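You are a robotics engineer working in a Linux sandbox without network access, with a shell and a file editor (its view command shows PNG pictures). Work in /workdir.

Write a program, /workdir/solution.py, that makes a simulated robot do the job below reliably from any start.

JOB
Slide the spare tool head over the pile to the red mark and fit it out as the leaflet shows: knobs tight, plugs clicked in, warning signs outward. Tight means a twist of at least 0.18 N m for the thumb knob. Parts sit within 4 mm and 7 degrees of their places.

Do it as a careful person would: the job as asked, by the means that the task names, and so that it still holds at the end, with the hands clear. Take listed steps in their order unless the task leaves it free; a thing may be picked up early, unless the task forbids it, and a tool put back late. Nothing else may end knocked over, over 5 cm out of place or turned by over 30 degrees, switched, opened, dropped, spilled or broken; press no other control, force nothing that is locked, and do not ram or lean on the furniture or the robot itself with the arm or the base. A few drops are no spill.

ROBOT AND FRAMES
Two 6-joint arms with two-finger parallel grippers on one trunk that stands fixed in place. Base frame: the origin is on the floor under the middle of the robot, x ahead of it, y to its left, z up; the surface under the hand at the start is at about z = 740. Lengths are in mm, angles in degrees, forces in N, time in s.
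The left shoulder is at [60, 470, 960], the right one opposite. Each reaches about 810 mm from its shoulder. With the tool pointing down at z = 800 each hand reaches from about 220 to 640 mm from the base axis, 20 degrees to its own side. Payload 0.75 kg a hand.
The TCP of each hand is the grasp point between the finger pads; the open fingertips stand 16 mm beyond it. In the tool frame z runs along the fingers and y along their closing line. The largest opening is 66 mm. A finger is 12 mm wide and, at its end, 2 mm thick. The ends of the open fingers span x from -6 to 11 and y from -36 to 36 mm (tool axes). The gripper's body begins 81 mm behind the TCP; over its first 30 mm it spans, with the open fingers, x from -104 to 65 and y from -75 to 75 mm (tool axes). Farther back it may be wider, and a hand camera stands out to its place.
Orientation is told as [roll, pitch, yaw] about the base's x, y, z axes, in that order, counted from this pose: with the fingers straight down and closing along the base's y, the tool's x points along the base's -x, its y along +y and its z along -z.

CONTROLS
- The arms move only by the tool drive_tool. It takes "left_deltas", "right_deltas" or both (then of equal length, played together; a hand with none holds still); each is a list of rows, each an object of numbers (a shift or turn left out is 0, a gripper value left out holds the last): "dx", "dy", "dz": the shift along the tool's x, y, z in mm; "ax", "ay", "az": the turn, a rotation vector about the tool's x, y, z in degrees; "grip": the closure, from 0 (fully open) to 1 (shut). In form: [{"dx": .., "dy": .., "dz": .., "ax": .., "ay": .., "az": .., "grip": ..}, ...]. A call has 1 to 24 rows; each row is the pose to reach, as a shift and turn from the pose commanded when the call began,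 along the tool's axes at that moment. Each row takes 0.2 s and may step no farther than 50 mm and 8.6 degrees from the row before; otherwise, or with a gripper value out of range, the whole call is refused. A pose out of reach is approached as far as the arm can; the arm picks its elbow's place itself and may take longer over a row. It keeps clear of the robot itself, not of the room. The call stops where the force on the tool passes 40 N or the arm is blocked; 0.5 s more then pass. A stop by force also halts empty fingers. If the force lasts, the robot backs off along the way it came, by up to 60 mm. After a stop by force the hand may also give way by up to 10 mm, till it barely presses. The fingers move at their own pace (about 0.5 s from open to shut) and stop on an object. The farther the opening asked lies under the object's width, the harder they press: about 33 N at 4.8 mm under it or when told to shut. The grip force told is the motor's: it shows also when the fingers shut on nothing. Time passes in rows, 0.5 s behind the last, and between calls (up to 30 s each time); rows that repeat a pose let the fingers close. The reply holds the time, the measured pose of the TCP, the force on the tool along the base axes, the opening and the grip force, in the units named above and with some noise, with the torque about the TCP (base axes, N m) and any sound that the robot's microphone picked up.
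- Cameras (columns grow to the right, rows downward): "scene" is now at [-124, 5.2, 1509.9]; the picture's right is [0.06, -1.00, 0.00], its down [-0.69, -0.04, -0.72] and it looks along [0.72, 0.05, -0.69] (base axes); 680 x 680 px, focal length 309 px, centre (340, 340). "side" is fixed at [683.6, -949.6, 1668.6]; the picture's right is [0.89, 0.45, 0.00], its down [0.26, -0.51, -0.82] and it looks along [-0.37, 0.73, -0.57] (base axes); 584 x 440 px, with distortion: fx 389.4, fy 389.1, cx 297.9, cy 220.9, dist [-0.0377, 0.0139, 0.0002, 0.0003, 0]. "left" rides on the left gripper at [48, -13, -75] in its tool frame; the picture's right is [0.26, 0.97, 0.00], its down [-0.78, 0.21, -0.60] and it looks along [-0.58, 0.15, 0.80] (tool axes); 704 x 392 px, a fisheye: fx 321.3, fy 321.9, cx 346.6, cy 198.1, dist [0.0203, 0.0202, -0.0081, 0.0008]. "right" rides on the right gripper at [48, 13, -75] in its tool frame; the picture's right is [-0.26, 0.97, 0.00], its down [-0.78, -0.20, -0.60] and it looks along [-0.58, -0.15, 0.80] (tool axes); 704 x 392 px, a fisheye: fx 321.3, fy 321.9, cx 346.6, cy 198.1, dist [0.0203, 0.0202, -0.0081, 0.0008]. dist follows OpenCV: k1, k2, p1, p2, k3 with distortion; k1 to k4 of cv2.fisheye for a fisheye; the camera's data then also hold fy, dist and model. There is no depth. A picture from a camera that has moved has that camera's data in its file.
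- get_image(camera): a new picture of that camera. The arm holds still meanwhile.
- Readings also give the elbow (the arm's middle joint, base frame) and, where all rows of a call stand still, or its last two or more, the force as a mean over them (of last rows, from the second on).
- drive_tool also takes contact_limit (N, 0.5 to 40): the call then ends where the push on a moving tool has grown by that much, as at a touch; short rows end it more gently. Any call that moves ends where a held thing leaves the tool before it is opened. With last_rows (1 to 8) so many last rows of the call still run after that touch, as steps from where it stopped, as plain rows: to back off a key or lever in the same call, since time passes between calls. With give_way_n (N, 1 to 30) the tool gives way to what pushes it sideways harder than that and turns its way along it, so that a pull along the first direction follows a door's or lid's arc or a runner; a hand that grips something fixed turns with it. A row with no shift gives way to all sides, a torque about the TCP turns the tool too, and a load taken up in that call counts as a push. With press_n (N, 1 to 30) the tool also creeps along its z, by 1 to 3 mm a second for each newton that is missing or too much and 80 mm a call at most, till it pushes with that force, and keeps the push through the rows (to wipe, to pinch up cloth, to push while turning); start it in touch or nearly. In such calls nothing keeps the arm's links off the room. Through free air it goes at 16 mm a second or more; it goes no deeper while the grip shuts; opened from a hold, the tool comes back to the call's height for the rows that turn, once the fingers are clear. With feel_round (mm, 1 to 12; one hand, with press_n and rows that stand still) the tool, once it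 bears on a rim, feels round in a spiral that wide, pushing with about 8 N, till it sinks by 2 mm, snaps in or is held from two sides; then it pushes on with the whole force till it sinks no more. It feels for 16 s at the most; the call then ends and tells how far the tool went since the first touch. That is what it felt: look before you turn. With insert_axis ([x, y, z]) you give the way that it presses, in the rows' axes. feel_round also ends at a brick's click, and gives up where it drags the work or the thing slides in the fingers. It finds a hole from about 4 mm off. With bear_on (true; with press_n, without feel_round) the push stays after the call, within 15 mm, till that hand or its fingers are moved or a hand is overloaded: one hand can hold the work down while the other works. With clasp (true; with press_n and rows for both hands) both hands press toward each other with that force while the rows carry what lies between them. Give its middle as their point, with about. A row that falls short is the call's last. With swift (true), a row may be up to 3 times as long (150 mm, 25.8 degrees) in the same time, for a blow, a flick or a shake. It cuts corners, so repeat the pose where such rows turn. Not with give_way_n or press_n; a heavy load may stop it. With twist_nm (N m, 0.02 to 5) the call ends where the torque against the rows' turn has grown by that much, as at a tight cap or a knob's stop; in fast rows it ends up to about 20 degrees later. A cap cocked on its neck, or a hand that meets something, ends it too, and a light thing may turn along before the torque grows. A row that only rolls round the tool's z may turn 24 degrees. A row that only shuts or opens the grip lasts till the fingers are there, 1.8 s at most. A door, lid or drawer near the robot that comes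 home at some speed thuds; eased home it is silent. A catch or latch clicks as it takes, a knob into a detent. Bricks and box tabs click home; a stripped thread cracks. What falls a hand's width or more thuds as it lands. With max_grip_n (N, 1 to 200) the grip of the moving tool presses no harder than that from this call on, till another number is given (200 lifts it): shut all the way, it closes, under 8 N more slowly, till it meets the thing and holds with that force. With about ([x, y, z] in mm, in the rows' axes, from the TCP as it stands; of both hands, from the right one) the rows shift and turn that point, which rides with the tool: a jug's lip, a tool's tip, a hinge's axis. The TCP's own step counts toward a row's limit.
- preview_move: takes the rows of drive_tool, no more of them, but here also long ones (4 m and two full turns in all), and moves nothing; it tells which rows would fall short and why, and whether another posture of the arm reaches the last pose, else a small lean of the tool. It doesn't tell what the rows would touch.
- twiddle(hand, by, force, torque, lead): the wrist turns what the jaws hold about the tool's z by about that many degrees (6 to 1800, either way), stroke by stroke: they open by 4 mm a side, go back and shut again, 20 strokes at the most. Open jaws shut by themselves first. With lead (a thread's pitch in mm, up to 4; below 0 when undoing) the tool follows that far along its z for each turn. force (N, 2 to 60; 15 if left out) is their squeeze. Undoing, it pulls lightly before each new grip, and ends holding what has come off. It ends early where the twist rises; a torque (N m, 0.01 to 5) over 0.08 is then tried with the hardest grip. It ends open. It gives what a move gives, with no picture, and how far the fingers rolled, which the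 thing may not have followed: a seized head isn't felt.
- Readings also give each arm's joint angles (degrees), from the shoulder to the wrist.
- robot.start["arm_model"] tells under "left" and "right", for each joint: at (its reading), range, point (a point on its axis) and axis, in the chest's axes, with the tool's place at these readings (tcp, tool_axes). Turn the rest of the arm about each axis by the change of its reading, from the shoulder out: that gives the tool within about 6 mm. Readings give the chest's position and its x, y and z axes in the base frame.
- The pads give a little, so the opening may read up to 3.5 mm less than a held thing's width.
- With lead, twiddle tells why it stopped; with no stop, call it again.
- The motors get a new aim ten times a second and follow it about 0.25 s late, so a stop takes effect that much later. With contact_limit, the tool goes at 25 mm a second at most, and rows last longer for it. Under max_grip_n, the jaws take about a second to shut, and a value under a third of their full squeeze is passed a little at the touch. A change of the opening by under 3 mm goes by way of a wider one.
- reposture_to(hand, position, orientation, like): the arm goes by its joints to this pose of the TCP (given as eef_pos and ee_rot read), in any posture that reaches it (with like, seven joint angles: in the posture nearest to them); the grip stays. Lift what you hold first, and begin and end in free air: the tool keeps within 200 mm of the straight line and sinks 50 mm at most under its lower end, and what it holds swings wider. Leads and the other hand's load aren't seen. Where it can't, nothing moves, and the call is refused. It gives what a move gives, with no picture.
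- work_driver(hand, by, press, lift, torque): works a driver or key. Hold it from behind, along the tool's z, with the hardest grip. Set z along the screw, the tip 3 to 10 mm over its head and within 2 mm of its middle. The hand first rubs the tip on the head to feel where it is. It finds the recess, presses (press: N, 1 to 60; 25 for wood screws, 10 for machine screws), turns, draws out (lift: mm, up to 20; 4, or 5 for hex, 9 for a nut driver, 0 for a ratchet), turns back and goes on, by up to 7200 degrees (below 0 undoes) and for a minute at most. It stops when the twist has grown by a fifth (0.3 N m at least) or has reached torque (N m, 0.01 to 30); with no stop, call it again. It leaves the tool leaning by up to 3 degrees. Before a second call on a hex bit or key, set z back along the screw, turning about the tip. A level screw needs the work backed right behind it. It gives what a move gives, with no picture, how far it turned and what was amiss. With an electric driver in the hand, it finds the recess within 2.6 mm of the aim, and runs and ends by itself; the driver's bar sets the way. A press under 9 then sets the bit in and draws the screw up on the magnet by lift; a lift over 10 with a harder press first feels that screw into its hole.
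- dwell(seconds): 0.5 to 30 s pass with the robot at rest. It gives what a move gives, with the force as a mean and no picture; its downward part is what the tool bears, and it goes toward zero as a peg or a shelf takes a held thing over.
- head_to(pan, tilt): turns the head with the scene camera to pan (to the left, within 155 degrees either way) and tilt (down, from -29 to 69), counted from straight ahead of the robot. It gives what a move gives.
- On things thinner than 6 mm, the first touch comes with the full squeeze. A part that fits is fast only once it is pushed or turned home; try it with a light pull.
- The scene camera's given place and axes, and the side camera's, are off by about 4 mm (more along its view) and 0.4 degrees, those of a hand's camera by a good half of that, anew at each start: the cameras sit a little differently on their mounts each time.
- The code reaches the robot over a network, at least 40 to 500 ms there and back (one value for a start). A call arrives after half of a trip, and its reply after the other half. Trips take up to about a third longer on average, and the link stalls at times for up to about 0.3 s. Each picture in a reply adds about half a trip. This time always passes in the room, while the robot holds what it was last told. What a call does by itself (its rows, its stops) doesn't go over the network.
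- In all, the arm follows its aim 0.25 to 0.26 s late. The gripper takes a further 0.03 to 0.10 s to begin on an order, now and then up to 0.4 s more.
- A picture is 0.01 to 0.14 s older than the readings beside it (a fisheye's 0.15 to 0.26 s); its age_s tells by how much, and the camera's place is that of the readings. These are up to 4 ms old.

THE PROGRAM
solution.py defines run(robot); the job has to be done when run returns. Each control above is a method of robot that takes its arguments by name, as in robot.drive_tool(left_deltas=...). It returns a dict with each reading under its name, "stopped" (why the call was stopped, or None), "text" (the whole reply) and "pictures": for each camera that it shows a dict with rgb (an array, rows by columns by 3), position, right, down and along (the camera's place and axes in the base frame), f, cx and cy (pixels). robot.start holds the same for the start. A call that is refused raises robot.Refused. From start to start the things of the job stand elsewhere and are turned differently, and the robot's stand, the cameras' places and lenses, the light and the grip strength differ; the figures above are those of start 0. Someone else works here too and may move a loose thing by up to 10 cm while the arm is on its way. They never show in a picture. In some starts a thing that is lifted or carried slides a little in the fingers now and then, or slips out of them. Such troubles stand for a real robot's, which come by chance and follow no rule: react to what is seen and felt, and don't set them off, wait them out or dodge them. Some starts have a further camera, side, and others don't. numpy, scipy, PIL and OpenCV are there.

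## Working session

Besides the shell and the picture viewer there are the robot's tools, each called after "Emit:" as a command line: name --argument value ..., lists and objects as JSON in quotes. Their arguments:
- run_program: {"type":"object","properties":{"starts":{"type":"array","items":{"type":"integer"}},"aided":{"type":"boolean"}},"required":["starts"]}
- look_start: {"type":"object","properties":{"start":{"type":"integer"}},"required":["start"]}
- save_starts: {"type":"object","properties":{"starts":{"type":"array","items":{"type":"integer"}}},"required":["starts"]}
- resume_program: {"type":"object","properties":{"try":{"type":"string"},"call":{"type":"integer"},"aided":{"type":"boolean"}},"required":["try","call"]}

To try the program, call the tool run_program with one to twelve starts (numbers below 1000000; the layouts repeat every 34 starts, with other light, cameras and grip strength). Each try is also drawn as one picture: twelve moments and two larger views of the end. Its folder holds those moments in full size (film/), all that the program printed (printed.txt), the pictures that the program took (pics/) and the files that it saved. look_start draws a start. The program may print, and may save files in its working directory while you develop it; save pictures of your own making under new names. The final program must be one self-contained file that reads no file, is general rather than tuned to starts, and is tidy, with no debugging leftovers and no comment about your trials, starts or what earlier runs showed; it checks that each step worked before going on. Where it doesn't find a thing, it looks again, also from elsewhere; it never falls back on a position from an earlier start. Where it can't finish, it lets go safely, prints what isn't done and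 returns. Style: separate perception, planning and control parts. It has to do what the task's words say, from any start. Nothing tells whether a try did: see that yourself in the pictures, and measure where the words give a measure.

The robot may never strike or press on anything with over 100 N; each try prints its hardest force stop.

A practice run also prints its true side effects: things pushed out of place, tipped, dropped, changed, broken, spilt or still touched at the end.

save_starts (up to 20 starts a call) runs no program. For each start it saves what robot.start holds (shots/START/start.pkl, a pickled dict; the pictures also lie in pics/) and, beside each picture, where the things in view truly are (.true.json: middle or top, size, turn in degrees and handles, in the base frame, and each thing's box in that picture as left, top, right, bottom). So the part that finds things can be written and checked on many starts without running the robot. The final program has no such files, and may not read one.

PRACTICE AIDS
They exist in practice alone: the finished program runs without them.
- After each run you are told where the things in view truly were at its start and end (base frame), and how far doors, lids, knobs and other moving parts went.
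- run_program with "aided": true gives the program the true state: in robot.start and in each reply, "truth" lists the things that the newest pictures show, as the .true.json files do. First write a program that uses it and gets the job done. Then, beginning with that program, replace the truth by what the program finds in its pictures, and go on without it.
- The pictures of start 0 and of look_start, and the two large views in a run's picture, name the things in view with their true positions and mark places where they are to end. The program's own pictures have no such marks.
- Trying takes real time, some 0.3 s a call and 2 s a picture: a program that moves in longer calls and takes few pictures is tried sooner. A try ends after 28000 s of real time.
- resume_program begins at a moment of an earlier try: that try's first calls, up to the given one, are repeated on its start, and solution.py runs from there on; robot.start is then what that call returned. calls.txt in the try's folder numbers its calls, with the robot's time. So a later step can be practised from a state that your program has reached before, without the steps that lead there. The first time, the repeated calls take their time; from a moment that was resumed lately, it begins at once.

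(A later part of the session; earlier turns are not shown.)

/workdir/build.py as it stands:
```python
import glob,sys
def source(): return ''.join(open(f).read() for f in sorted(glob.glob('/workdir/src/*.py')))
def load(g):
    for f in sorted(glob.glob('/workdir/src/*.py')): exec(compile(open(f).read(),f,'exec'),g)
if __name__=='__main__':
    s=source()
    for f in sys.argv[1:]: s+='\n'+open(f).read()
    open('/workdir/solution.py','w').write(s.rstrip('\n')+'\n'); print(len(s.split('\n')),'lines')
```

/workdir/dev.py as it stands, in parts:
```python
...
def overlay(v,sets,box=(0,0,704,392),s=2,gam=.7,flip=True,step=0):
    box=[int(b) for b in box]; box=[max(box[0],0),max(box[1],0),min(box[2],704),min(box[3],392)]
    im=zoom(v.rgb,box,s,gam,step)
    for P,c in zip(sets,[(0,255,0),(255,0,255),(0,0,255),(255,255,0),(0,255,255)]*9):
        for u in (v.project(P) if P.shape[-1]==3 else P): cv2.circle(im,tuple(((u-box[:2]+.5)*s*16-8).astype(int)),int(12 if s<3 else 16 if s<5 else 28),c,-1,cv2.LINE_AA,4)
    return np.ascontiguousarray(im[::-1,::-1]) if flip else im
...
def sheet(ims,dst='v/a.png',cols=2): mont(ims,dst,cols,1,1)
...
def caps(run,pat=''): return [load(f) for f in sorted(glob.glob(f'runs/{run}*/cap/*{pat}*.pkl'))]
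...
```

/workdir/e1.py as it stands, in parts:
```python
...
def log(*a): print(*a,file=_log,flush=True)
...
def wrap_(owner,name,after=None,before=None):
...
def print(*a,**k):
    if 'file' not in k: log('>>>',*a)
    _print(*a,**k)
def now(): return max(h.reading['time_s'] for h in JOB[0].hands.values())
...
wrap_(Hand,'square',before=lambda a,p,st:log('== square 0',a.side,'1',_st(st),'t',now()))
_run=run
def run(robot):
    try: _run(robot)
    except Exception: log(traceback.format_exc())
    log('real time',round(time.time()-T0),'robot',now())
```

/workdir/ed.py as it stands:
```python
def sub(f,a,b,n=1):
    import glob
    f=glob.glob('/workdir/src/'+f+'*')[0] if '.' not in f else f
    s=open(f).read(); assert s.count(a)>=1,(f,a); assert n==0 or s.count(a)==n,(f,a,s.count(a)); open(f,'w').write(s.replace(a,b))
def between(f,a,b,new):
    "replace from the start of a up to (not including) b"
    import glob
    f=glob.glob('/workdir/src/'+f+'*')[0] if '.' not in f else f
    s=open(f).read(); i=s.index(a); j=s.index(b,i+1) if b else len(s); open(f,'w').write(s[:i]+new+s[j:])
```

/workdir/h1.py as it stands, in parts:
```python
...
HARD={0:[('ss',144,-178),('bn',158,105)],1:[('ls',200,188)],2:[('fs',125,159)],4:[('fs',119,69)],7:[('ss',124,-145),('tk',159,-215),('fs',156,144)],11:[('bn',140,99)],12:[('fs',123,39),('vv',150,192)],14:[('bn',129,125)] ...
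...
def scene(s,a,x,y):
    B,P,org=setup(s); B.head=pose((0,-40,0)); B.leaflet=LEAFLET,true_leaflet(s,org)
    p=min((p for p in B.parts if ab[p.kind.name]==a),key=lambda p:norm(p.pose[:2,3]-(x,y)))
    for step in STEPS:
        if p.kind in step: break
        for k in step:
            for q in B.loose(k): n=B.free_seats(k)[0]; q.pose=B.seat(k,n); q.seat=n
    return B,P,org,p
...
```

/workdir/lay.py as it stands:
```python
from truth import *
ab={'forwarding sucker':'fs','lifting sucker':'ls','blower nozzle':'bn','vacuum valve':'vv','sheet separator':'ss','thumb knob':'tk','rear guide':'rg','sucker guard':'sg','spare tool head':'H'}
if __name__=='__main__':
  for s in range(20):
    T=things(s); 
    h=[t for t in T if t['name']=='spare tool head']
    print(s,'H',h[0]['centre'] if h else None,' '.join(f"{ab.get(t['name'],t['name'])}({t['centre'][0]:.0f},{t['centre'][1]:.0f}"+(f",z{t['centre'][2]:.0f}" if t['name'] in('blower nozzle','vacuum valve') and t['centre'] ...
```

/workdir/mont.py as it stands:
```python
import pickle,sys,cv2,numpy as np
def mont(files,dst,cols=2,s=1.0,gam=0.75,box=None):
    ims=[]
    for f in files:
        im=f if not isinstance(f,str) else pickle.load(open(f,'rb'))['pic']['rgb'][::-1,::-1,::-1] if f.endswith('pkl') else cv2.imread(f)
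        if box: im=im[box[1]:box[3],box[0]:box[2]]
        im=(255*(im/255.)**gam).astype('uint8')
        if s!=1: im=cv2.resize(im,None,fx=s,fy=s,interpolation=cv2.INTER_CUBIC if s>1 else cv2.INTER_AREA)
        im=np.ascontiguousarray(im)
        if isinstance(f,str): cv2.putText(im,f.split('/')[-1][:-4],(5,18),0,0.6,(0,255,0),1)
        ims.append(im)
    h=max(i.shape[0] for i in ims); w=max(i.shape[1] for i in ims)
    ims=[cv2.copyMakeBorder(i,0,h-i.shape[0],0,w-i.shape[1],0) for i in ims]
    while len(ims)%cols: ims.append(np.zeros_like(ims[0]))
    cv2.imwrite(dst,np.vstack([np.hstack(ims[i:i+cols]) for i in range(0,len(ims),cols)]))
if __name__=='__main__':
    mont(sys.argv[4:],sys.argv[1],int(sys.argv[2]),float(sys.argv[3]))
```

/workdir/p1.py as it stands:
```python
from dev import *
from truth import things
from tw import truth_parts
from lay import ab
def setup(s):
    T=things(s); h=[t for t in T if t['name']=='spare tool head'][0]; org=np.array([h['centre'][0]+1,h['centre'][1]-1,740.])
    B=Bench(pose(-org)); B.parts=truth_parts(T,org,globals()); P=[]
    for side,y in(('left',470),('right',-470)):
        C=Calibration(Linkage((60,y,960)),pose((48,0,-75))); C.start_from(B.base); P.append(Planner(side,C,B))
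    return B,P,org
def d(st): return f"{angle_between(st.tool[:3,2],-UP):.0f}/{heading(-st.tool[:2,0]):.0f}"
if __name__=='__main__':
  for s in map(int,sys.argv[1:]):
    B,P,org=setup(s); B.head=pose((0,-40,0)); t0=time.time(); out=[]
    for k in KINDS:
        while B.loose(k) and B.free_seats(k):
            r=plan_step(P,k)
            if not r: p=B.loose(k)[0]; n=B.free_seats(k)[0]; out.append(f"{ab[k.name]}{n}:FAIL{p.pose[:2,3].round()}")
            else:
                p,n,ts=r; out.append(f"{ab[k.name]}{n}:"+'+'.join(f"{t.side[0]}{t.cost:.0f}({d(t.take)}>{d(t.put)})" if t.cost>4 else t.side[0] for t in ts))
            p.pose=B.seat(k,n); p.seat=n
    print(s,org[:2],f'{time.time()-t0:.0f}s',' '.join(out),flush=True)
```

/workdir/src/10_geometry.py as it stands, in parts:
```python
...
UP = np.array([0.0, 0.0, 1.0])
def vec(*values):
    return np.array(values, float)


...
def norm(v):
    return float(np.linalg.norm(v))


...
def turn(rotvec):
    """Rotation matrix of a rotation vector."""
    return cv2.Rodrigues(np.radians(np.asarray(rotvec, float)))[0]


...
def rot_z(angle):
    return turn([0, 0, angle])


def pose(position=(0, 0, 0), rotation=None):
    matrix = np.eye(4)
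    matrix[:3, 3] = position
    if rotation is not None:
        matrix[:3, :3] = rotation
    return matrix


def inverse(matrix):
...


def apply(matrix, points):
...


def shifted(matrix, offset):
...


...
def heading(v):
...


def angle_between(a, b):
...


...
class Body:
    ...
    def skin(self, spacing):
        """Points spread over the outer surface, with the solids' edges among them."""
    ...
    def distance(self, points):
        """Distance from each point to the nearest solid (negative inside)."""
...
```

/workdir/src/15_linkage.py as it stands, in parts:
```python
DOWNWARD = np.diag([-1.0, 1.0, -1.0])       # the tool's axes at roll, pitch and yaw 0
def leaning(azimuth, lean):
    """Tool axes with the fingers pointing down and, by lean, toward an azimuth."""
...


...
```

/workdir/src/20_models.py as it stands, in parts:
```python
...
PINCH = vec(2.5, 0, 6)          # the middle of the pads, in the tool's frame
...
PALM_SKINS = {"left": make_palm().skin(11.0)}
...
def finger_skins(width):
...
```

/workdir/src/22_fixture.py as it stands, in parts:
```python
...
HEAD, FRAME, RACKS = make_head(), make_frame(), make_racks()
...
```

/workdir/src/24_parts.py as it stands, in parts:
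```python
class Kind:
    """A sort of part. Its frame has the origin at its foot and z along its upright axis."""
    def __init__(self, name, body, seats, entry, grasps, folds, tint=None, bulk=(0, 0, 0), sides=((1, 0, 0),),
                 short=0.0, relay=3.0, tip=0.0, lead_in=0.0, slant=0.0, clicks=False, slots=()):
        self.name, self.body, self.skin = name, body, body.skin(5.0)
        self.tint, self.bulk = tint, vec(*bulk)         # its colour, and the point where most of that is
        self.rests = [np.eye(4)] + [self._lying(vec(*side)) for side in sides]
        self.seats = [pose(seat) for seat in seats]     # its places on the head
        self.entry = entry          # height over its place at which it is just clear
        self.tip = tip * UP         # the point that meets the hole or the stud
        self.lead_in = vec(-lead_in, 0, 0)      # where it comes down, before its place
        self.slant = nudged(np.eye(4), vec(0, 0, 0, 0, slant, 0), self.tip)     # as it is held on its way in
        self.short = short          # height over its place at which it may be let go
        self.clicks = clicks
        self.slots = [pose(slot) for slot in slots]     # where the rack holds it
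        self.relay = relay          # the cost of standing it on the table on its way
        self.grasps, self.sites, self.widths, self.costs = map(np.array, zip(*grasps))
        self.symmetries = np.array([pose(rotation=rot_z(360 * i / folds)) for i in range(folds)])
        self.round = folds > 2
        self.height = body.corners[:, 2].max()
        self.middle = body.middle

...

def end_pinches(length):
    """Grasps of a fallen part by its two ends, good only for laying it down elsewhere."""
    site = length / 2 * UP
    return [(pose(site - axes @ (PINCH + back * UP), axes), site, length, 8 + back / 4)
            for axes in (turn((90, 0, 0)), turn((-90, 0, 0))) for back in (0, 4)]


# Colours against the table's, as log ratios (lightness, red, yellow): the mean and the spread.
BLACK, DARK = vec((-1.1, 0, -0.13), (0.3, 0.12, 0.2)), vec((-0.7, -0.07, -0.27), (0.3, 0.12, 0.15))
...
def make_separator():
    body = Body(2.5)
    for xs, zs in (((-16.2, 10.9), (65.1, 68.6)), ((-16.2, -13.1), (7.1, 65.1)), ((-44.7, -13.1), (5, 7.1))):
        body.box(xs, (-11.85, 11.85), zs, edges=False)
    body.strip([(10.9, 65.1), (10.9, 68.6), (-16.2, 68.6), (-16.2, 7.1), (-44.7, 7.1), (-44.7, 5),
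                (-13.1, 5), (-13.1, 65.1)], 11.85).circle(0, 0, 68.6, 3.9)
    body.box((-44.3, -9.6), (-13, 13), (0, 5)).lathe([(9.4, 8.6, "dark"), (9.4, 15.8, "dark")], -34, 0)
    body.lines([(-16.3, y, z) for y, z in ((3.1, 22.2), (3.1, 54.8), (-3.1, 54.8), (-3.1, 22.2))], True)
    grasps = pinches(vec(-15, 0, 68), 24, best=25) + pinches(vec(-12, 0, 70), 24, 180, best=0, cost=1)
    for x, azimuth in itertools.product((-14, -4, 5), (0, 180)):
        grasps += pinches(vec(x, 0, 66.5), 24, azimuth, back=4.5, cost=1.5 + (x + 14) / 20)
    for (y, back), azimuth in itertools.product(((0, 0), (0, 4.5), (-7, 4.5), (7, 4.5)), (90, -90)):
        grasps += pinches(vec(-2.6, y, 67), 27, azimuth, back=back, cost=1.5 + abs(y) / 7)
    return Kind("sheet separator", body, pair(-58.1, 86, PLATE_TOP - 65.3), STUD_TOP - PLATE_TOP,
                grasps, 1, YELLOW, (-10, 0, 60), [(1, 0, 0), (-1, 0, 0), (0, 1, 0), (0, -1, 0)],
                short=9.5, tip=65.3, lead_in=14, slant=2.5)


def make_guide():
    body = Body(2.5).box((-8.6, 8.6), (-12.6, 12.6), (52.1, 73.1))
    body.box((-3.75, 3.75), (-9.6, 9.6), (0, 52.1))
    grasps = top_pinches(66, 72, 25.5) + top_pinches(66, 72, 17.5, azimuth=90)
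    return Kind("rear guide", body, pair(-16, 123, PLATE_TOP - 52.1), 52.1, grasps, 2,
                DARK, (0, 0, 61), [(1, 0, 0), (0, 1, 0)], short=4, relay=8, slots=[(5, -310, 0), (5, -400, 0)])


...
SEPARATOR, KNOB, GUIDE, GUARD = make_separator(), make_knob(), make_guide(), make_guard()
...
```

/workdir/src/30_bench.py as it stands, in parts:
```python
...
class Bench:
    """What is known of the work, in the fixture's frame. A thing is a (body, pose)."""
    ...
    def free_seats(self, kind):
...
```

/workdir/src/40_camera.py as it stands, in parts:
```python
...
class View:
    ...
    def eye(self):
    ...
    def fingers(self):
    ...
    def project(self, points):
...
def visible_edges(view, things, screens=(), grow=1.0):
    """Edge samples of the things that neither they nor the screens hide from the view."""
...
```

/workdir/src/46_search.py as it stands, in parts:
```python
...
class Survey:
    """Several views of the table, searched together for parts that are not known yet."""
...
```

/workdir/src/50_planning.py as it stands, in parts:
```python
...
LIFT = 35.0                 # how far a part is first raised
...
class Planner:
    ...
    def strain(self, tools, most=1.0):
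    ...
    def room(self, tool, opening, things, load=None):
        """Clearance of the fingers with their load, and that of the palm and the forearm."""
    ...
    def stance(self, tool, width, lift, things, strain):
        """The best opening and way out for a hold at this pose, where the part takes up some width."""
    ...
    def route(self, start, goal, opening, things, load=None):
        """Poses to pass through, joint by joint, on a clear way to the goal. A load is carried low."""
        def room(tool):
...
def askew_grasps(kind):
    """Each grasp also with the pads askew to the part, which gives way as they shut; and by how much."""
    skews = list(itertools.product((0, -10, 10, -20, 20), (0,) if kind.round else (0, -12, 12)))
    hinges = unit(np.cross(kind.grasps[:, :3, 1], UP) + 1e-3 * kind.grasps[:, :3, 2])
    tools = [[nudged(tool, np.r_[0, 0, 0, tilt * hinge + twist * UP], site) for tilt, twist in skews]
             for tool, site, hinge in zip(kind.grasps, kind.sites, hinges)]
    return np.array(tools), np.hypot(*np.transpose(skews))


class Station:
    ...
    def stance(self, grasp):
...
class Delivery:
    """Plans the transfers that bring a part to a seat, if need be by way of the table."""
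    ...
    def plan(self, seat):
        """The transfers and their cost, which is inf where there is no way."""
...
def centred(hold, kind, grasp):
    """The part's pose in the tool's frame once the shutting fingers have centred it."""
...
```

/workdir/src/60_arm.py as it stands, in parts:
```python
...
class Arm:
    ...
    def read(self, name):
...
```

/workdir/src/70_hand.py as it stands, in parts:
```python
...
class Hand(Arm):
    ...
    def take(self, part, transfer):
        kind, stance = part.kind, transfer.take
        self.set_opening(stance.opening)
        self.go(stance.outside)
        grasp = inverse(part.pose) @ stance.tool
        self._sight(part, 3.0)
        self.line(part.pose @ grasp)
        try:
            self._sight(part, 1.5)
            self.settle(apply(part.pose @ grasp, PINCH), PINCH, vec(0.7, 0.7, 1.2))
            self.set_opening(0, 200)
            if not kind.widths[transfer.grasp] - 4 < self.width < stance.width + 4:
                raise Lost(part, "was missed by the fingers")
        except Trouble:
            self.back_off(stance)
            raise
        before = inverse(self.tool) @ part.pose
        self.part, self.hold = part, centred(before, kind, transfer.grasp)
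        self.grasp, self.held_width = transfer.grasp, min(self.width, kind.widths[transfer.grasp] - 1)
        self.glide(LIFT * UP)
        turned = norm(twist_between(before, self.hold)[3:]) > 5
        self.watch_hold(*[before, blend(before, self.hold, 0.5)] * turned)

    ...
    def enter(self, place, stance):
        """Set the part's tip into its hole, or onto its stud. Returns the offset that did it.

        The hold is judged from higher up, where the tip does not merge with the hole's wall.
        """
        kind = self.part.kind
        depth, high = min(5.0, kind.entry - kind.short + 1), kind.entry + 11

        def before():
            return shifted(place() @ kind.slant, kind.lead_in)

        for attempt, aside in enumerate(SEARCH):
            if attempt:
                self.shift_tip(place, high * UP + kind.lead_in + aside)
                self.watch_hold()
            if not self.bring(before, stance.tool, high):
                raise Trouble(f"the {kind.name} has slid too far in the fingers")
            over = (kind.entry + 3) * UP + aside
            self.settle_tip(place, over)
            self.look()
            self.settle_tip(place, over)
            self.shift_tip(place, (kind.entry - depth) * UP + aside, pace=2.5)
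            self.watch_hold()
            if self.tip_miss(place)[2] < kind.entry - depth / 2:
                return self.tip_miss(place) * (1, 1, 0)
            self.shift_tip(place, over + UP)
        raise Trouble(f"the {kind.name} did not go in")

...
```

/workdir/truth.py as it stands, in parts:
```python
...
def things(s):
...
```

```bash
cd /workdir
cat > h3.py <<'EOF'
"any grasp at all? random tool poses"
from h1 import *
rng=np.random.default_rng(0)
def dist(points,things):
    flat=points.reshape(-1,3); d=flat[:,2].copy()
    for b,w in things: d=np.minimum(d,b.distance(apply(inverse(w),flat)))
    return d.reshape(points.shape[:2]).min(1)
def pts(T,P): return np.einsum('nij,pj->npi',T[:,:3,:3],P)+T[:,None,:3,3]
def brute(s,a,x,y,N=400000):
    B,P,org,p=scene(s,a,x,y); pl=min(P,key=lambda q:norm(q.calibration.shoulder-p.middle)); k=p.kind
    th=[(FRAME,np.eye(4)),(HEAD,B.head),B.leaflet]
    sk=apply(p.pose,k.body.skin(2.0)); top=sk[sk[:,2]>sk[:,2].max()-25]
    az=heading(p.middle-pl.calibration.shoulder)+rng.uniform(-75,75,N); le=rng.uniform(15,100,N); ro=rng.uniform(-180,180,N)
    R=Rotation.from_euler('ZY',np.c_[az,-le],degrees=True).as_matrix()@DOWNWARD@Rotation.from_euler('Z',ro[:,None],degrees=True).as_matrix()
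    c=top[rng.integers(len(top),size=N)]+rng.normal(0,5,(N,3))
    T=np.tile(np.eye(4),(N,1,1)); T[:,:3,:3]=R; T[:,:3,3]=c-R@vec(2.5,0,12)
    T=T[pl.strain(T)<np.inf]; n0=len(T)
    palm=PALM_SKINS[pl.side]
    for sub_ in (palm[::40],palm[::9],palm):
        T=T[np.concatenate([dist(pts(t,sub_),th) for t in np.array_split(T,1+len(T)*len(sub_)//500000)])>1.5] if len(T) else T
    out=[]
    for t in T[:6000]:
        L=apply(inverse(t),sk); m=(L[:,2]<15.2)&(L[:,2]>-30)&(L[:,0]<7.7+(15-L[:,2])*.2)&(L[:,0]>-2-(15-L[:,2])*.37)
        if m.sum()<3: continue
        lo,hi=L[m,1].min(),L[m,1].max(); t=t@pose((0,(lo+hi)/2,0)); w=hi-lo
        if w>58: continue
        eng=min(15.2-L[m][L[m,1]<lo+1.5][:,2].min(),15.2-L[m][L[m,1]>hi-1.5][:,2].min())
        a_,b_=L[m][L[m,1]<lo+1.5].mean(0),L[m][L[m,1]>hi-1.5].mean(0); off=angle_between(b_-a_,vec(0,1,0))
        f=dist(pts(t[None],finger_skins(w+5)),th)[0]; pm=dist(pts(t[None],palm),th)[0]
        if f>0 and pm>1 and pl.strain(t)<np.inf: out.append((min(f,pm-1),eng,w,off,t))
    print(s,a,'D',round(norm((p.middle-pl.calibration.shoulder)[:2])),'yaw',round(heading(p.pose[:3,0])),'reach',n0,'palm ok',len(T),'fingers ok',len(out))
    for r,eng,w,off,t in sorted([o for o in out if o[1]>2.5 and o[3]<35],key=lambda o:-min(o[0],5)-min(o[1],6)/2+o[3]/10)[:6]:
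        l=inverse(p.pose)@t
        print(f'   room {r:.1f} eng {eng:.0f} w {w:.0f} off {off:.0f} lean {angle_between(t[:3,2],-UP):.0f} az {heading(t[:3,2]):.0f} | in part: y{l[:3,1].round(2)} z{l[:3,2].round(2)} x{l[:3,0].round(1)} tip{apply(l,(2.5,0,12)).round()}')
if __name__=='__main__':
  for s in map(int,sys.argv[1:]): brute(s,*HARD[s][0])
EOF
(timeout 500 python h3.py 0 7 > m_a.txt) & timeout 500 python h3.py 4 11 12 > m_b.txt; wait; cat m_a.txt m_b.txt
```

```text
0 ss D 721 yaw -111 reach 55509 palm ok 16801 fingers ok 540
   room 4.4 eng 5 w 4 off 3 lean 53 az 68 | in part: y[-0.01  1.    0.05] z[-0.8   0.02 -0.61] x[-0.6 -0.   0.8] tip[13. 10. 60.]
   room 7.5 eng 5 w 4 off 11 lean 71 az 66 | in part: y[-0.33 -0.3   0.89] z[-0.94  0.06 -0.33] x[ 0.1 -1.  -0.3] tip[ 8. 16. 69.]
   room 5.4 eng 7 w 7 off 14 lean 64 az 70 | in part: y[ 0.31 -0.73 -0.61] z[-0.9  -0.02 -0.44] x[ 0.3  0.7 -0.7] tip[ 9. 13. 62.]
   room 4.4 eng 7 w 6 off 9 lean 70 az 70 | in part: y[ 0.2   0.79 -0.57] z[-0.94 -0.01 -0.34] x[-0.3  0.6  0.7] tip[ 6. 13. 71.]
   room 7.8 eng 7 w 3 off 15 lean 49 az 67 | in part: y[-0.49  0.66  0.57] z[-0.75  0.02 -0.66] x[-0.4 -0.8  0.5] tip[11. 15. 63.]
   room 19.4 eng 6 w 5 off 15 lean 71 az 73 | in part: y[ 0.33 -0.09 -0.94] z[-0.95 -0.07 -0.32] x[-0.   1.  -0.1] tip[ 8. 14. 67.]
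7 ss D 707 yaw 163 reach 72588 palm ok 10243 fingers ok 0
4 fs D 738 yaw 164 reach 24496 palm ok 270 fingers ok 0
11 bn D 735 yaw -102 reach 13245 palm ok 0 fingers ok 0
12 fs D 746 yaw 135 reach 15915 palm ok 49 fingers ok 0
```

```bash
cd /workdir && for s in 1 14 2; do grep -A32 "== sg" runs/032_start$s/log.txt | cut -c1-130 | head -$([ $s = 1 ] && echo 36 || echo 12); echo; done; grep -A48 "== rg 1 left" runs/032_start14/log.txt | cut -c1-130 | grep -v "settle"
```

```text
== sg 0 right 1 g 9 30/90 30/90 cost 1.8 t 1525.8
   [129] pre [-0.5 1.2 0.0 0.1 0.1 -0.2] 0.73 129 cam (0.62, 114)
   [130] pre [-0.1 -0.3 0.3 0.1 0.2 0.2] 0.76 145 cam None
   [131] held [0.6 0.6 -2.8 0.2 0.5 0.3] 0.89 118 cam None w 2.9
   [132] held [0.2 0.2 -1.1 0.0 0.4 -0.2] 0.82 118 cam 0.81 w 2.9
   settle [0.0 0.0 16.9] [1.0 -0.6 -0.1]
   settle [0.0 0.0 16.9] [-0.8 1.4 0.4]
   tip to [0.0 0.0 8.9] [1.4 2.2 14.4] [6.5, 4.4, 11.8]
   [133] held [-1.0 -0.3 1.7 -1.2 -4.5 0.6] 0.88 111 cam 0.79 w 2.9
   tip to [0.0 0.0 17.9] [-0.0 0.6 16.9] [-13.8, -7.5, -3.0]
   tip to [0.0 0.0 24.9] [2.6 -2.9 24.5] [-9.0, -5.3, -5.4]
   [134] held [-0.3 -0.1 1.0 0.7 -1.1 -0.6] 0.83 114 cam 0.81 w 2.9
   [135] held [-0.1 -0.0 0.3 0.0 -0.3 -0.2] 0.81 113 cam 0.75 w 2.9
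   settle [0.0 0.0 16.9] [-0.4 0.2 1.7]
   settle [0.0 0.0 16.9] [-1.2 -0.1 -1.8]
   tip to [0.0 0.0 8.9] [-0.6 1.7 11.3] [14.0, 11.8, 4.7]
   [136] held [-0.2 0.0 0.3 -0.0 3.5 0.1] 0.81 114 cam 0.82 w 2.9
   tip to [-0.7 -0.3 0.0] [-0.0 2.7 5.9] [12.2, 10.0, 11.3]
   tip to [-0.7 -0.3 0.0] [0.0 3.1 5.8] [11.2, 10.0, 12.3]
   tip to [-0.7 -0.3 24.9] [0.6 -4.0 22.0] [-8.4, -5.4, -5.3]
   [137] held [-0.4 0.0 -1.6 0.1 6.9 0.0] 0.81 121 cam 0.74 w 2.9
   [138] held [0.2 0.1 -0.2 0.1 -0.0 -0.1] 0.82 121 cam 0.76 w 2.9
   settle [0.0 0.0 16.9] [0.2 0.1 0.5]
   settle [0.0 0.0 16.9] [0.1 0.1 0.0]
   tip to [0.0 0.0 8.9] [1.7 2.5 15.2] [12.5, 7.8, 6.0]
   [139] held [0.2 0.0 -0.3 0.0 0.3 0.1] 0.81 121 cam 0.8 w 2.9
   tip to [0.0 0.0 17.9] [1.8 -0.2 20.2] [-11.7, -7.5, -2.5]
   tip to [0.0 0.0 24.9] [0.2 -1.5 24.5] [-5.3, -4.1, -5.0]
   [140] held [0.1 0.1 -0.2 0.2 -0.4 -0.1] 0.78 121 cam 0.79 w 2.9
   settle [0.0 0.0 16.9] [-0.2 -0.2 -0.4]
   settle [0.0 0.0 16.9] [-0.0 0.3 -0.5]
   tip to [0.0 0.0 8.9] [1.6 2.3 14.9] [10.4, 5.3, 10.6]
   [141] held [0.0 -0.1 0.2 -0.4 0.4 0.4] 0.81 121 cam 0.79 w 2.9

== sg 0 right 1 g 11 50/90 50/90 cost 3.4 t 1575.1
   [134] pre [-1.8 1.1 0.4 -0.1 0.8 -0.1] 0.66 125 cam (0.6, 99)
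   [135] pre [0.8 0.1 0.7 0.1 -0.1 0.4] 0.7 102 cam (0.62, 67)
   [136] held [0.9 0.6 -2.5 0.2 0.1 0.0] 0.81 116 cam 0.68 w 2.8
   [137] held [0.1 0.1 -0.5 0.0 0.0 -0.0] 0.75 115 cam 0.76 w 2.8
   settle [0.0 0.0 16.9] [-0.3 0.8 0.4]
   settle [0.0 0.0 16.9] [0.3 -0.6 -1.5]
   tip to [0.0 0.0 8.9] [0.1 -0.9 7.3] [3.4, 2.0, 4.1]
   [138] held [-0.2 -0.0 0.1 -0.2 -0.0 0.2] 0.76 111 cam 0.71 w 2.8
   tip to [-0.1 -0.6 0.0] [-0.1 -0.5 1.2] [2.0, -0.8, 7.3]
   [139] seated sg [-0.4 -0.1 1.0 -0.6 0.6 -0.1] z 101.0 0.65 132 cam 0.62
== rg 0 right 1 g 8 20/-0 20/-0 cost 1.5 t 1625.2

== sg 0 right 1 g 9 30/90 30/90 cost 1.7 t 1596.8
   [148] pre [-0.2 0.6 -0.0 0.0 0.1 -0.2] 0.71 116 cam (0.6, 102)
   [149] pre [0.1 -0.1 0.6 0.2 0.2 0.2] 0.79 143 cam None
   [150] held [-0.1 0.6 -2.2 0.5 -0.5 0.0] 0.87 106 cam None w 2.9
   [151] held [-0.2 -0.2 1.5 -0.5 -0.6 -0.0] 0.77 106 cam 0.78 w 2.9
   settle [0.0 0.0 16.9] [-0.7 -1.2 -1.6]
   settle [0.0 0.0 16.9] [-0.5 0.0 0.2]
   tip to [0.0 0.0 8.9] [-1.0 2.2 10.5] [7.9, 8.5, 7.7]
   [152] held [-0.6 0.1 -0.7 -0.0 4.1 -0.1] 0.79 105 cam 0.8 w 2.9
   tip to [-1.0 -0.7 0.0] [-0.3 1.8 7.6] [2.1, 1.7, 11.1]
   tip to [-1.0 -0.7 0.0] [0.3 2.4 7.3] [8.6, 7.4, 16.7]
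   tip to [-1.0 -0.7 24.9] [-0.7 -2.9 22.2] [-11.6, -9.6, -4.4]

== rg 1 left 1 g 8 20/-40 20/-0 cost 0.7 t 1712.7
   [150] pre [0.8 0.3 0.1 0.2 -0.3 -0.1] 0.81 135 cam (0.66, 289)
   [151] pre [-0.9 0.2 0.9 -0.3 -0.4 1.0] 0.71 139 cam (0.67, 214)
   [152] held [0.7 -0.7 -1.8 -0.6 -0.6 -0.5] 0.76 129 cam 0.67 w 25.4
   [153] held [-0.2 -0.1 0.3 0.0 0.3 1.0] 0.64 126 cam 0.72 w 25.4
   [154] held [-1.0 0.1 1.1 0.2 4.1 -1.0] 0.74 127 cam 0.71 w 25.4
   [155] held [-0.0 0.0 0.1 -0.0 0.9 -0.4] 0.73 128 cam 0.7 w 25.4
   [156] held [0.2 -0.0 -0.3 -0.1 0.9 -0.3] 0.66 127 cam 0.7 w 25.4
   [157] held [-0.2 0.0 0.3 0.1 -1.4 0.3] 0.69 127 cam 0.68 w 25.4
   tip to [0.0 0.0 47.1] [2.0 -0.6 52.1] [6.0, -5.3, 10.1]
   [158] held [0.0 -0.0 -0.6 -0.6 1.7 -0.0] 0.72 116 cam 0.69 w 25.4
   tip to [0.0 0.0 56.1] [-1.1 -0.2 55.7] [-9.9, 7.1, -2.4]
   tip to [0.0 0.0 63.1] [1.2 -1.2 64.6] [-7.3, 5.2, -4.7]
   [159] held [0.0 -0.0 -0.1 -0.1 0.3 -0.2] 0.7 125 cam 0.71 w 25.4
   tip to [0.0 0.0 47.1] [4.6 -0.6 52.2] [4.7, -3.6, 13.5]
   [160] held [-0.3 -0.0 -0.1 -0.0 3.4 0.9] 0.76 118 cam 0.69 w 25.6
   tip to [0.0 0.0 56.1] [-1.9 -0.1 53.1] [-8.4, 7.2, -0.5]
   tip to [1.0 0.0 63.1] [-0.8 -0.4 61.6] [-7.7, 5.8, -3.9]
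   [161] held [-0.1 -0.0 0.1 -0.0 0.2 -0.0] 0.72 129 cam 0.69 w 25.6
   [162] held [0.1 -0.0 -0.2 0.0 -0.0 0.0] 0.7 129 cam 0.69 w 25.6
   tip to [1.0 0.0 47.1] [4.3 -0.8 52.3] [4.1, -4.2, 11.2]
   [163] held [0.1 0.0 -0.6 -0.1 3.1 -0.1] 0.79 122 cam 0.69 w 25.6
   tip to [1.0 0.0 56.1] [-1.2 0.8 53.2] [-10.5, 7.9, -1.3]
   tip to [0.5 0.9 63.1] [0.8 0.4 63.1] [-5.6, 3.5, -4.8]
   [164] held [-0.2 -0.0 0.2 -0.0 -0.0 0.1] 0.77 131 cam 0.67 w 25.6
   [165] held [0.0 -0.0 -0.1 0.1 0.3 -0.1] 0.73 130 cam 0.68 w 25.4
   tip to [0.5 0.9 47.1] [3.2 0.3 52.5] [2.0, -2.6, 10.4]
   [166] held [0.2 0.1 -0.9 -0.2 1.6 -0.3] 0.77 127 cam 0.68 w 25.6
   tip to [0.5 0.9 56.1] [-0.7 -0.3 54.9] [-8.7, 7.0, -2.0]
   tip to [-0.5 0.9 63.1] [-0.6 1.4 62.5] [-2.6, 1.4, -7.4]
   [167] held [0.0 0.0 -0.0 0.1 -0.2 0.1] 0.71 132 cam 0.7 w 25.6
   [168] held [-0.2 -0.0 0.4 -0.1 0.1 -0.0] 0.77 132 cam 0.68 w 25.6
   tip to [-0.5 0.9 47.1] [2.9 0.8 52.8] [2.9, -3.5, 12.5]
   [169] held [-0.0 -0.0 -0.5 0.0 2.6 0.3] 0.79 121 cam 0.67 w 25.6
   tip to [-0.5 0.9 56.1] [-2.9 0.7 54.1] [-9.9, 7.6, -1.5]
   tip to [-1.0 0.0 63.1] [-1.0 -0.2 63.7] [-4.5, 2.8, -5.8]
   [170] held [-0.2 -0.0 0.2 -0.1 -0.8 0.1] 0.78 129 cam 0.69 w 25.6
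   [171] held [-0.0 -0.0 0.1 -0.0 1.0 -0.1] 0.77 128 cam 0.69 w 25.6
   [172] held [0.2 0.0 -0.5 0.1 -0.3 -0.0] 0.77 128 cam 0.68 w 25.6
```

```bash
cd /workdir && cat > k4.py <<'EOF'
import glob,re,sys,numpy as np
for kind in sys.argv[2:]:
  for d in sorted(glob.glob(f'runs/{sys.argv[1]}*')):
    T=open(d+'/log.txt').read().split('\n== ')
    for b in T:
        if not b.startswith(kind) or b.split()[3]!='1': continue
        L=b.split('\n'); tries=[]; deep=[]
        for i,l in enumerate(L):
            if 'tip to' in l:
                m=list(map(float,re.findall(r'-?\d+\.\d',l)))
                if L[i-1].startswith('   settle'):
                    s=list(map(float,re.findall(r'-?\d+\.\d',L[i-1]))); tries.append(f'({s[0]+s[3]:.1f},{s[1]+s[4]:.1f})'); deep=[]
                elif m[2]<{'rg':45,'sg':5,'bn':15}.get(kind,40): deep.append(m[3:5])
        print(d[5:],' '.join(L[0].split()[:3]+L[0].split()[7:8]),' '.join(tries),'in:',np.round(np.mean(deep,0),1) if deep else '')
EOF
python k4.py "03[0-2]" rg sg
```

```text
030_start10 rg 0 right 10/-0 (0.1,-0.2) in: [-0.  -0.4]
030_start10 rg 1 left 20/-90 (0.8,-0.4) in: [-0.3  0.8]
030_start15 rg 0 right 10/-0 (-0.2,-0.1) in: [-0.6 -0.5]
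030_start15 rg 1 right 30/90 (-0.3,-0.4) in: [-0.1 -1.1]
031_start13 rg 0 right 10/-0 (0.0,0.2) in: [-0.1  0.1]
031_start13 rg 1 right 30/90 (-2.1,-3.1) in: [-1.3 -3. ]
031_start18 rg 0 right 10/-0 (-0.1,0.1) in: [ 0.9 -0.3]
031_start18 rg 1 left 20/-90 (0.4,-1.1) in: [ 0.4 -0.3]
031_start3 rg 0 right 20/-0 (0.1,0.2) in: [0.3 1.1]
031_start3 rg 1 left 20/-0 (1.4,-0.6) (1.1,0.4) (0.0,0.6) (1.0,0.0) in: 
031_start3 rg 1 left 10/-0  in: 
031_start5 rg 0 right 20/-0 (0.5,0.3) in: [-1.2 -0.8]
031_start5 rg 1 left 20/-90 (-0.9,0.4) in: [-0.2  2.2]
031_start8 rg 0 right 20/-0 (1.3,-0.1) (0.2,0.2) in: [-0.3 -1. ]
031_start8 rg 1 right 20/-0 (0.5,0.1) (0.7,0.1) (0.9,-0.9) (1.3,0.7) (-0.4,1.6) (-0.1,-1.0) (-0.4,-0.9) (0.4,-1.1) in: 
031_start8 rg 1 right 20/90  in: 
032_start1 rg 0 right 20/-0 (-0.1,0.3) (-1.2,-1.2) in: [-0.2  0.3]
032_start1 rg 1 left 40/-90 (-0.2,0.2) (0.0,-0.2) (0.8,0.3) (0.3,0.8) in: [-0.6  2.6]
032_start14 rg 0 right 20/-0 (-0.2,0.7) in: [-1.5 -0.5]
032_start14 rg 1 left 20/-0 (-0.3,0.1) (0.8,0.4) (1.6,-1.0) (0.4,1.0) (-0.3,0.8) (-0.2,-0.1) (-0.9,-0.6) in: [-2.8 -1.9]
032_start2 rg 0 right 10/-0 (0.1,-0.2) in: [ 0.  -0.6]
032_start2 rg 1 left 20/-90 (0.3,-1.1) in: [-0.1  2.7]
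032_start6 rg 0 right 10/-0 (0.1,0.0) in: [ 1.  -0.3]
032_start6 rg 1 left 0/-90 (0.7,-0.3) in: [-1.3  2.5]
032_start8 rg 0 right 20/-0 (0.1,0.1) (0.7,0.0) in: [ 0.4 -1. ]
032_start8 rg 1 right 20/-0 (-0.4,-0.2) (-0.2,0.2) in: [0.7 0.2]
030_start10 sg 0 right 20/90 (0.1,0.0) in: [0.2 1. ]
030_start15 sg 0 right 10/90 (-0.3,0.1) in: [0.1 0. ]
031_start13 sg 0 right 20/90 (0.1,0.3) in: [ 0.5 -0.2]
031_start18 sg 0 right 20/90 (0.5,1.0) in: [-0.4 -0.4]
031_start3 sg 0 right 50/90 (0.3,1.2) (2.3,0.8) (1.4,0.5) (1.0,1.7) (-1.0,1.2) (-0.4,0.3) (1.0,0.2) (0.8,-1.1) in: [ 0.2 -2. ]
031_start5 sg 0 right 40/90 (0.2,-0.1) in: [-1.3  0.1]
031_start8 sg 0 right 10/90 (-0.7,-0.1) in: [-0.7  0.4]
032_start1 sg 0 right 30/90 (-0.8,1.4) (-1.2,-0.1) (0.1,0.1) (0.0,0.3) (1.1,-0.3) in: [-0.6  1.4]
032_start14 sg 0 right 50/90 (0.3,-0.6) in: [-0.1 -0.5]
032_start2 sg 0 right 30/90 (-0.5,0.0) (-0.6,0.0) in: [-0.1  1.1]
032_start6 sg 0 right 20/90 (-1.6,-1.1) in: [0.  1.1]
032_start8 sg 0 right 20/90 (-1.2,0.1) in: [-0.4 -0.3]
```

```bash
cd /workdir && grep -A12 "== rg 1 left" runs/032_start2/log.txt | cut -c1-110; cat > k5.py <<'EOF'
from dev import *
ims=[]
for run,nums in (('032_start14',(157,158,166)),('032_start2',tuple(map(int,sys.argv[1:])))):
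  for v in caps(run):
    if int(v.name[:3]) in nums:
        th=[(GUIDE.body,v.d['where'])]; H=pose((0,v.d['head'],0))
        P=visible_edges(v,th,v.fingers())[0]; Q=visible_edges(v,[(HEAD,H)],v.fingers()+th)[0]
        u=v.project(apply(v.d['where'],[(0,0,8)]))[0]
        box=(u[0]-55,u[1]-45,u[0]+55,u[1]+45)
        im=np.hstack([overlay(v,[],box,s=4,gam=.6)[:340],overlay(v,[Q,P],box,s=4,gam=.6)[:340]]); cv2.putText(im,v.name,(5,18),0,.6,(0,255,255),2); ims.append(cv2.resize(im,(880,340)))
sheet(ims,cols=2)
EOF
```

```text
== rg 1 left 1 g 72 20/-50 20/-90 cost 0.6 t 1767.3
   [170] pre [1.0 0.6 0.1 -0.1 0.1 1.9] 0.59 129 cam (0.61, 283)
   [171] pre [-0.5 -0.0 0.5 0.1 -0.0 0.2] 0.61 133 cam (0.62, 169)
   [172] held [-0.0 -0.7 -1.6 -1.1 -0.6 0.0] 0.6 116 cam 0.64 w 17.4
   [173] held [-0.8 0.1 1.2 0.1 0.8 -0.2] 0.55 117 cam 0.65 w 17.4
   [174] held [-0.0 0.1 0.1 -0.1 0.0 -0.3] 0.54 119 cam 0.65 w 17.4
   settle [0.0 0.0 55.1] [-1.5 -0.3 -1.9]
   settle [0.0 0.0 55.1] [0.3 -1.1 0.3]
   tip to [0.0 0.0 47.1] [0.3 -0.1 47.9] [11.4, -8.6, 1.1]
   [175] held [-0.3 -0.0 -0.1 0.4 2.8 -0.4] 0.51 106 cam 0.72 w 17.4
   tip to [-0.1 2.7 33.2] [-0.1 3.7 32.8] [6.9, -6.2, 2.6]
   tip to [-0.1 2.7 17.8] [0.3 1.9 21.6] [4.5, -2.3, 3.5]
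   tip to [-0.1 2.7 6.6] [-0.2 2.7 6.0] [1.7, -2.1, 4.0]
```

```bash
cd /workdir && python k5.py 173 174 175
```

```text
(no output)
```

View /workdir/v/a.png

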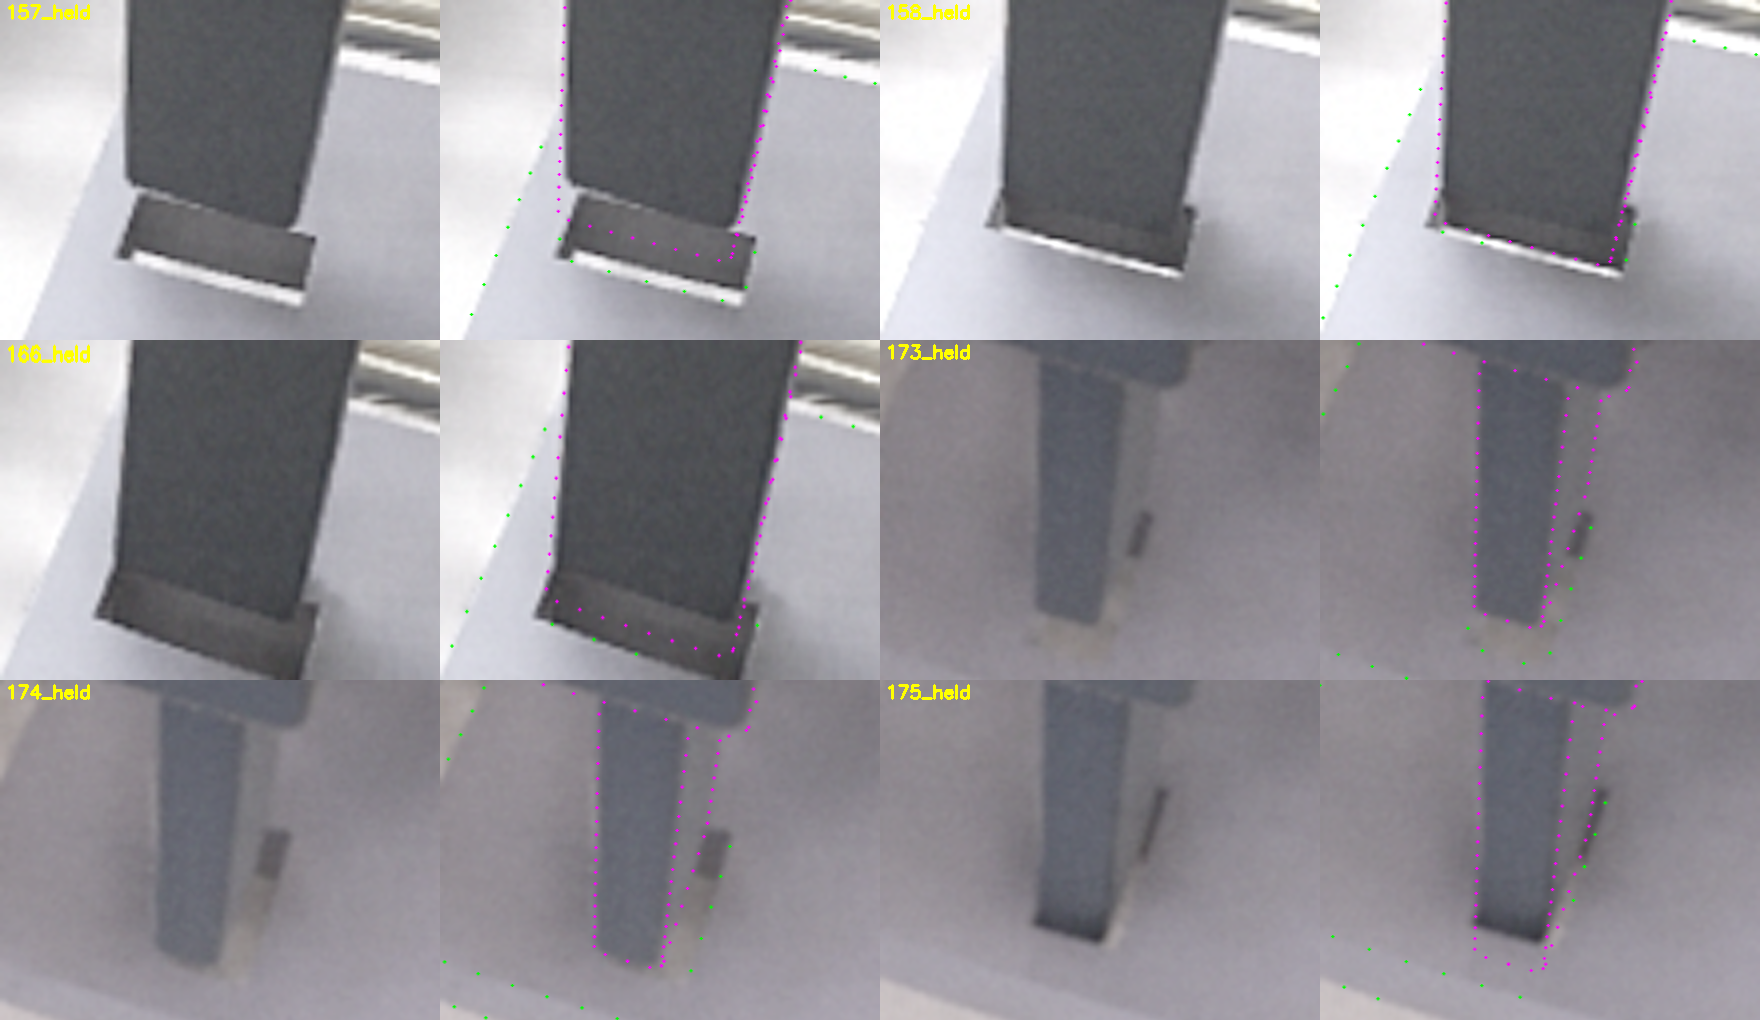

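```bash
cd /workdir && cat > ed5.py <<'EOF'
from ed import *
sub('24','''short=4, relay=8, slots=[(5, -310, 0), (5, -400, 0)])''','''short=4, relay=8, lead_in=24,
                slots=[(5, -310, 0), (5, -400, 0)])''')
sub('24','''# where it comes down, before its place''','''# where it comes down before its place, and is looked at''')
sub('24','''    return Kind("sheet separator"''','''    for (x, y, azimuth), roll in itertools.product(((7, 0, 180), (7, 7, 180), (7, -7, 180), (7, 8, -150), (7, -8, 150),
                                                    (2, 8, -90), (2, -8, 90)), (90, -90)):
        grasps += flat_pinches(vec(x, y, 66.85), 3.5, leaning(azimuth, 90) @ rot_z(roll))
    return Kind("sheet separator"''')
between('24','def end_pinches','# Colours against','''def flat_pinches(site, width, axes):
    """Grasps with the jaws above and below a site, good only for laying the part down elsewhere."""
    return [(pose(site - axes @ (PINCH + back * UP), axes), site, width, 8 + back / 4) for back in (0, 4)]


def end_pinches(length):
    return [grasp for roll in (90, -90) for grasp in flat_pinches(length / 2 * UP, length, turn((roll, 0, 0)))]


''')
sub('50','''1e-3 * kind.grasps[:, :3, 2])''','''1e-3 * kind.grasps[:, :3, 2 if kind.round else 0])''')
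sub('70','''            if not kind.widths[transfer.grasp] - 4 < self.width < stance.width + 4:''','''            if not max(1.0, kind.widths[transfer.grasp] - 4) < self.width < stance.width + 4:''')
sub('70','''        The hold is judged from higher up, where the tip does not merge with the hole's wall.''','''        The hold is judged beforehand, where the tip does not merge with the hole's wall.''')
between('p2.py','    B,P,org,p=scene',None,'''    B,P,org,p=scene(s,a,x,y); t0=time.time(); D=Delivery(P,p); out=[]
    for n in B.free_seats(p.kind):
        ts,c=D.plan(n)
        if c==np.inf: out.append('FAIL'); continue
        pl=P[ts[0].side=='right']; t=ts[0]; th=B.things(p); hold=centred(inverse(t.take.tool)@p.pose,p.kind,t.grasp)
        try:
            w=pl.route(shifted(t.take.tool,LIFT*UP),shifted(t.put.tool,(p.kind.entry+11 if len(ts)==1 else 12)*UP),t.take.width,th,apply(hold,p.kind.skin)); r='z'+'/'.join(f'{T[2,3]:.0f}' for T in w)
        except Trouble: r='NOROUTE'
        out.append('+'.join(f'{t.side[0]}{t.cost:.0f}(g{t.grasp},{d(t.take)}w{t.take.width:.0f}o{t.take.opening:.0f}>{d(t.put)})' for t in ts)+f' room{np.round(pl.room(t.take.tool,t.take.opening,th))} '+r)
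    print(s,a,f'{time.time()-t0:.0f}s',' | '.join(out),flush=True)
''')
sub('e1.py','''_run=run
''','''TR={}
def _truth(v,a):
    T=a.robot.last.get('truth') or []
    h=[t for t in T if t['name']=='spare tool head']
    for t in T:
        if 'centre' not in t or t['name']=='spare tool head': continue
        c=np.array(t['centre'],float); old=TR.setdefault(t['name'],[])
        if not any(norm(c-o)<4 for o in old):
            near=any(H.part and norm(apply(H.bench.base,c)-H.part.middle)<25 for H in JOB[0].hands.values())
            if not near and now()>150: log('   TRUTH',t['name'],apply(a.bench.base,c).round())
            old.append(c)
wrap_(Arm,'picture',_truth)
class Spy:
    def __init__(s,r): s._r=r; s.last={}
    def __getattr__(s,n): return getattr(s._r,n)
    def get_image(s,**k): s.last=s._r.get_image(**k); return s.last
_run=run
''')
sub('e1.py','try: _run(robot)','try: _run(Spy(robot))')
sub('e1.py',"'robot',now())","'robot',now(),'MB',__import__('resource').getrusage(0).ru_maxrss//1024,'cpu',round(time.process_time()))")
EOF
python ed5.py; python build.py; (python p2.py 0 7 > m_a.txt) & python p2.py 2 14 19 > m_b.txt; wait; cat m_a.txt m_b.txt; python - <<'EOF'
import json,glob
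print(open(glob.glob('/workdir/shots/3/pics/*left.true.json')[0]).read()[:500] if glob.glob('/workdir/shots/3/pics/*left.true.json') else glob.glob('/workdir/shots/3/*'))
EOF
cat truth.py
```

```text
2510 lines
0 ss 10s r15(g340,70/-21w8o24>27/-0)+r8(g118,47/90w24o40>70/140)+r3(g8,20/-40w24o40>20/-0) room[ 9. 10.] z305/305/39 | r15(g340,70/-21w8o24>27/-0)+r8(g118,47/90w24o40>70/140)+l2(g8,20/-40w24o40>20/-0) room[ 9. 10.] z305/305/39
0 bn 15s l10(g51,31/-61w18o34>30/-50) room[7. 5.] z240/242/162 | l10(g27,20/23w20o36>0/-20) room[12.  6.] z210/210/160
7 ss 3s FAIL | FAIL
7 tk 12s r11(g32,53/98w34o44>50/-30) room[ 4. 11.] z245/245/163 | r11(g32,53/98w34o44>50/30) room[ 4. 11.] z213/213/163
7 fs 4s l10(g9,36/11w28o44>30/-60)+r0(g8,20/50w23o39>20/40) room[5. 4.] z245/245/81 | l10(g30,36/11w28o44>30/-40) room[3. 7.] z210/210/185
2 fs 10s l6(g6,20/20w28o44>0/-60)+r0(g8,20/60w23o39>20/40) room[ 8. 20.] z245/245/81 | l8(g49,22/13w28o44>10/-40) room[ 5. 20.] z214/214/189
14 bn 18s l11(g27,10/-3w18o34>0/-50) room[3. 7.] z305/305/160 | l10(g27,10/-3w18o34>0/-20) room[3. 7.] z305/305/160
19 ss 11s r7(g8,26/142w29o45>20/-0) room[ 7. 20.] NOROUTE | r7(g8,26/142w29o45>20/-0) room[ 7. 20.] NOROUTE
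{"time_s": 0.0, "things": [{"name": "lifting sucker", "centre": [617.0, 461.0, 777.0], "size": [28.0, 28.0, 74.0], "yaw": 50.0, "tilt": 0, "foot_top_z": [740.0, 814.0]}, {"name": "forwarding sucker", "centre": [361.0, 309.0, 777.0], "size": [34.0, 34.0, 74.0], "yaw": -110.0, "tilt": 0, "foot_top_z": [740.0, 814.0], "box": [448, 15, 505, 61]}, {"name": "sheet separator", "centre": [550.0, -385.0, 774.0], "size": [26.0, 58.0, 69.0], "yaw": 166.0, "tilt": 0, "foot_top_z": [740.0, 809.0], "box": [-3
import json,glob
def things(s):
    out={}
    for f in sorted(glob.glob(f'/workdir/shots/{s}/pics/*.true.json')):
        for t in json.load(open(f))['things']:
            out[(t['name'],tuple(t['centre']))]=t
    return list(out.values())
```

```bash
cd /workdir && python build.py e1.py
```

```text
2587 lines
```

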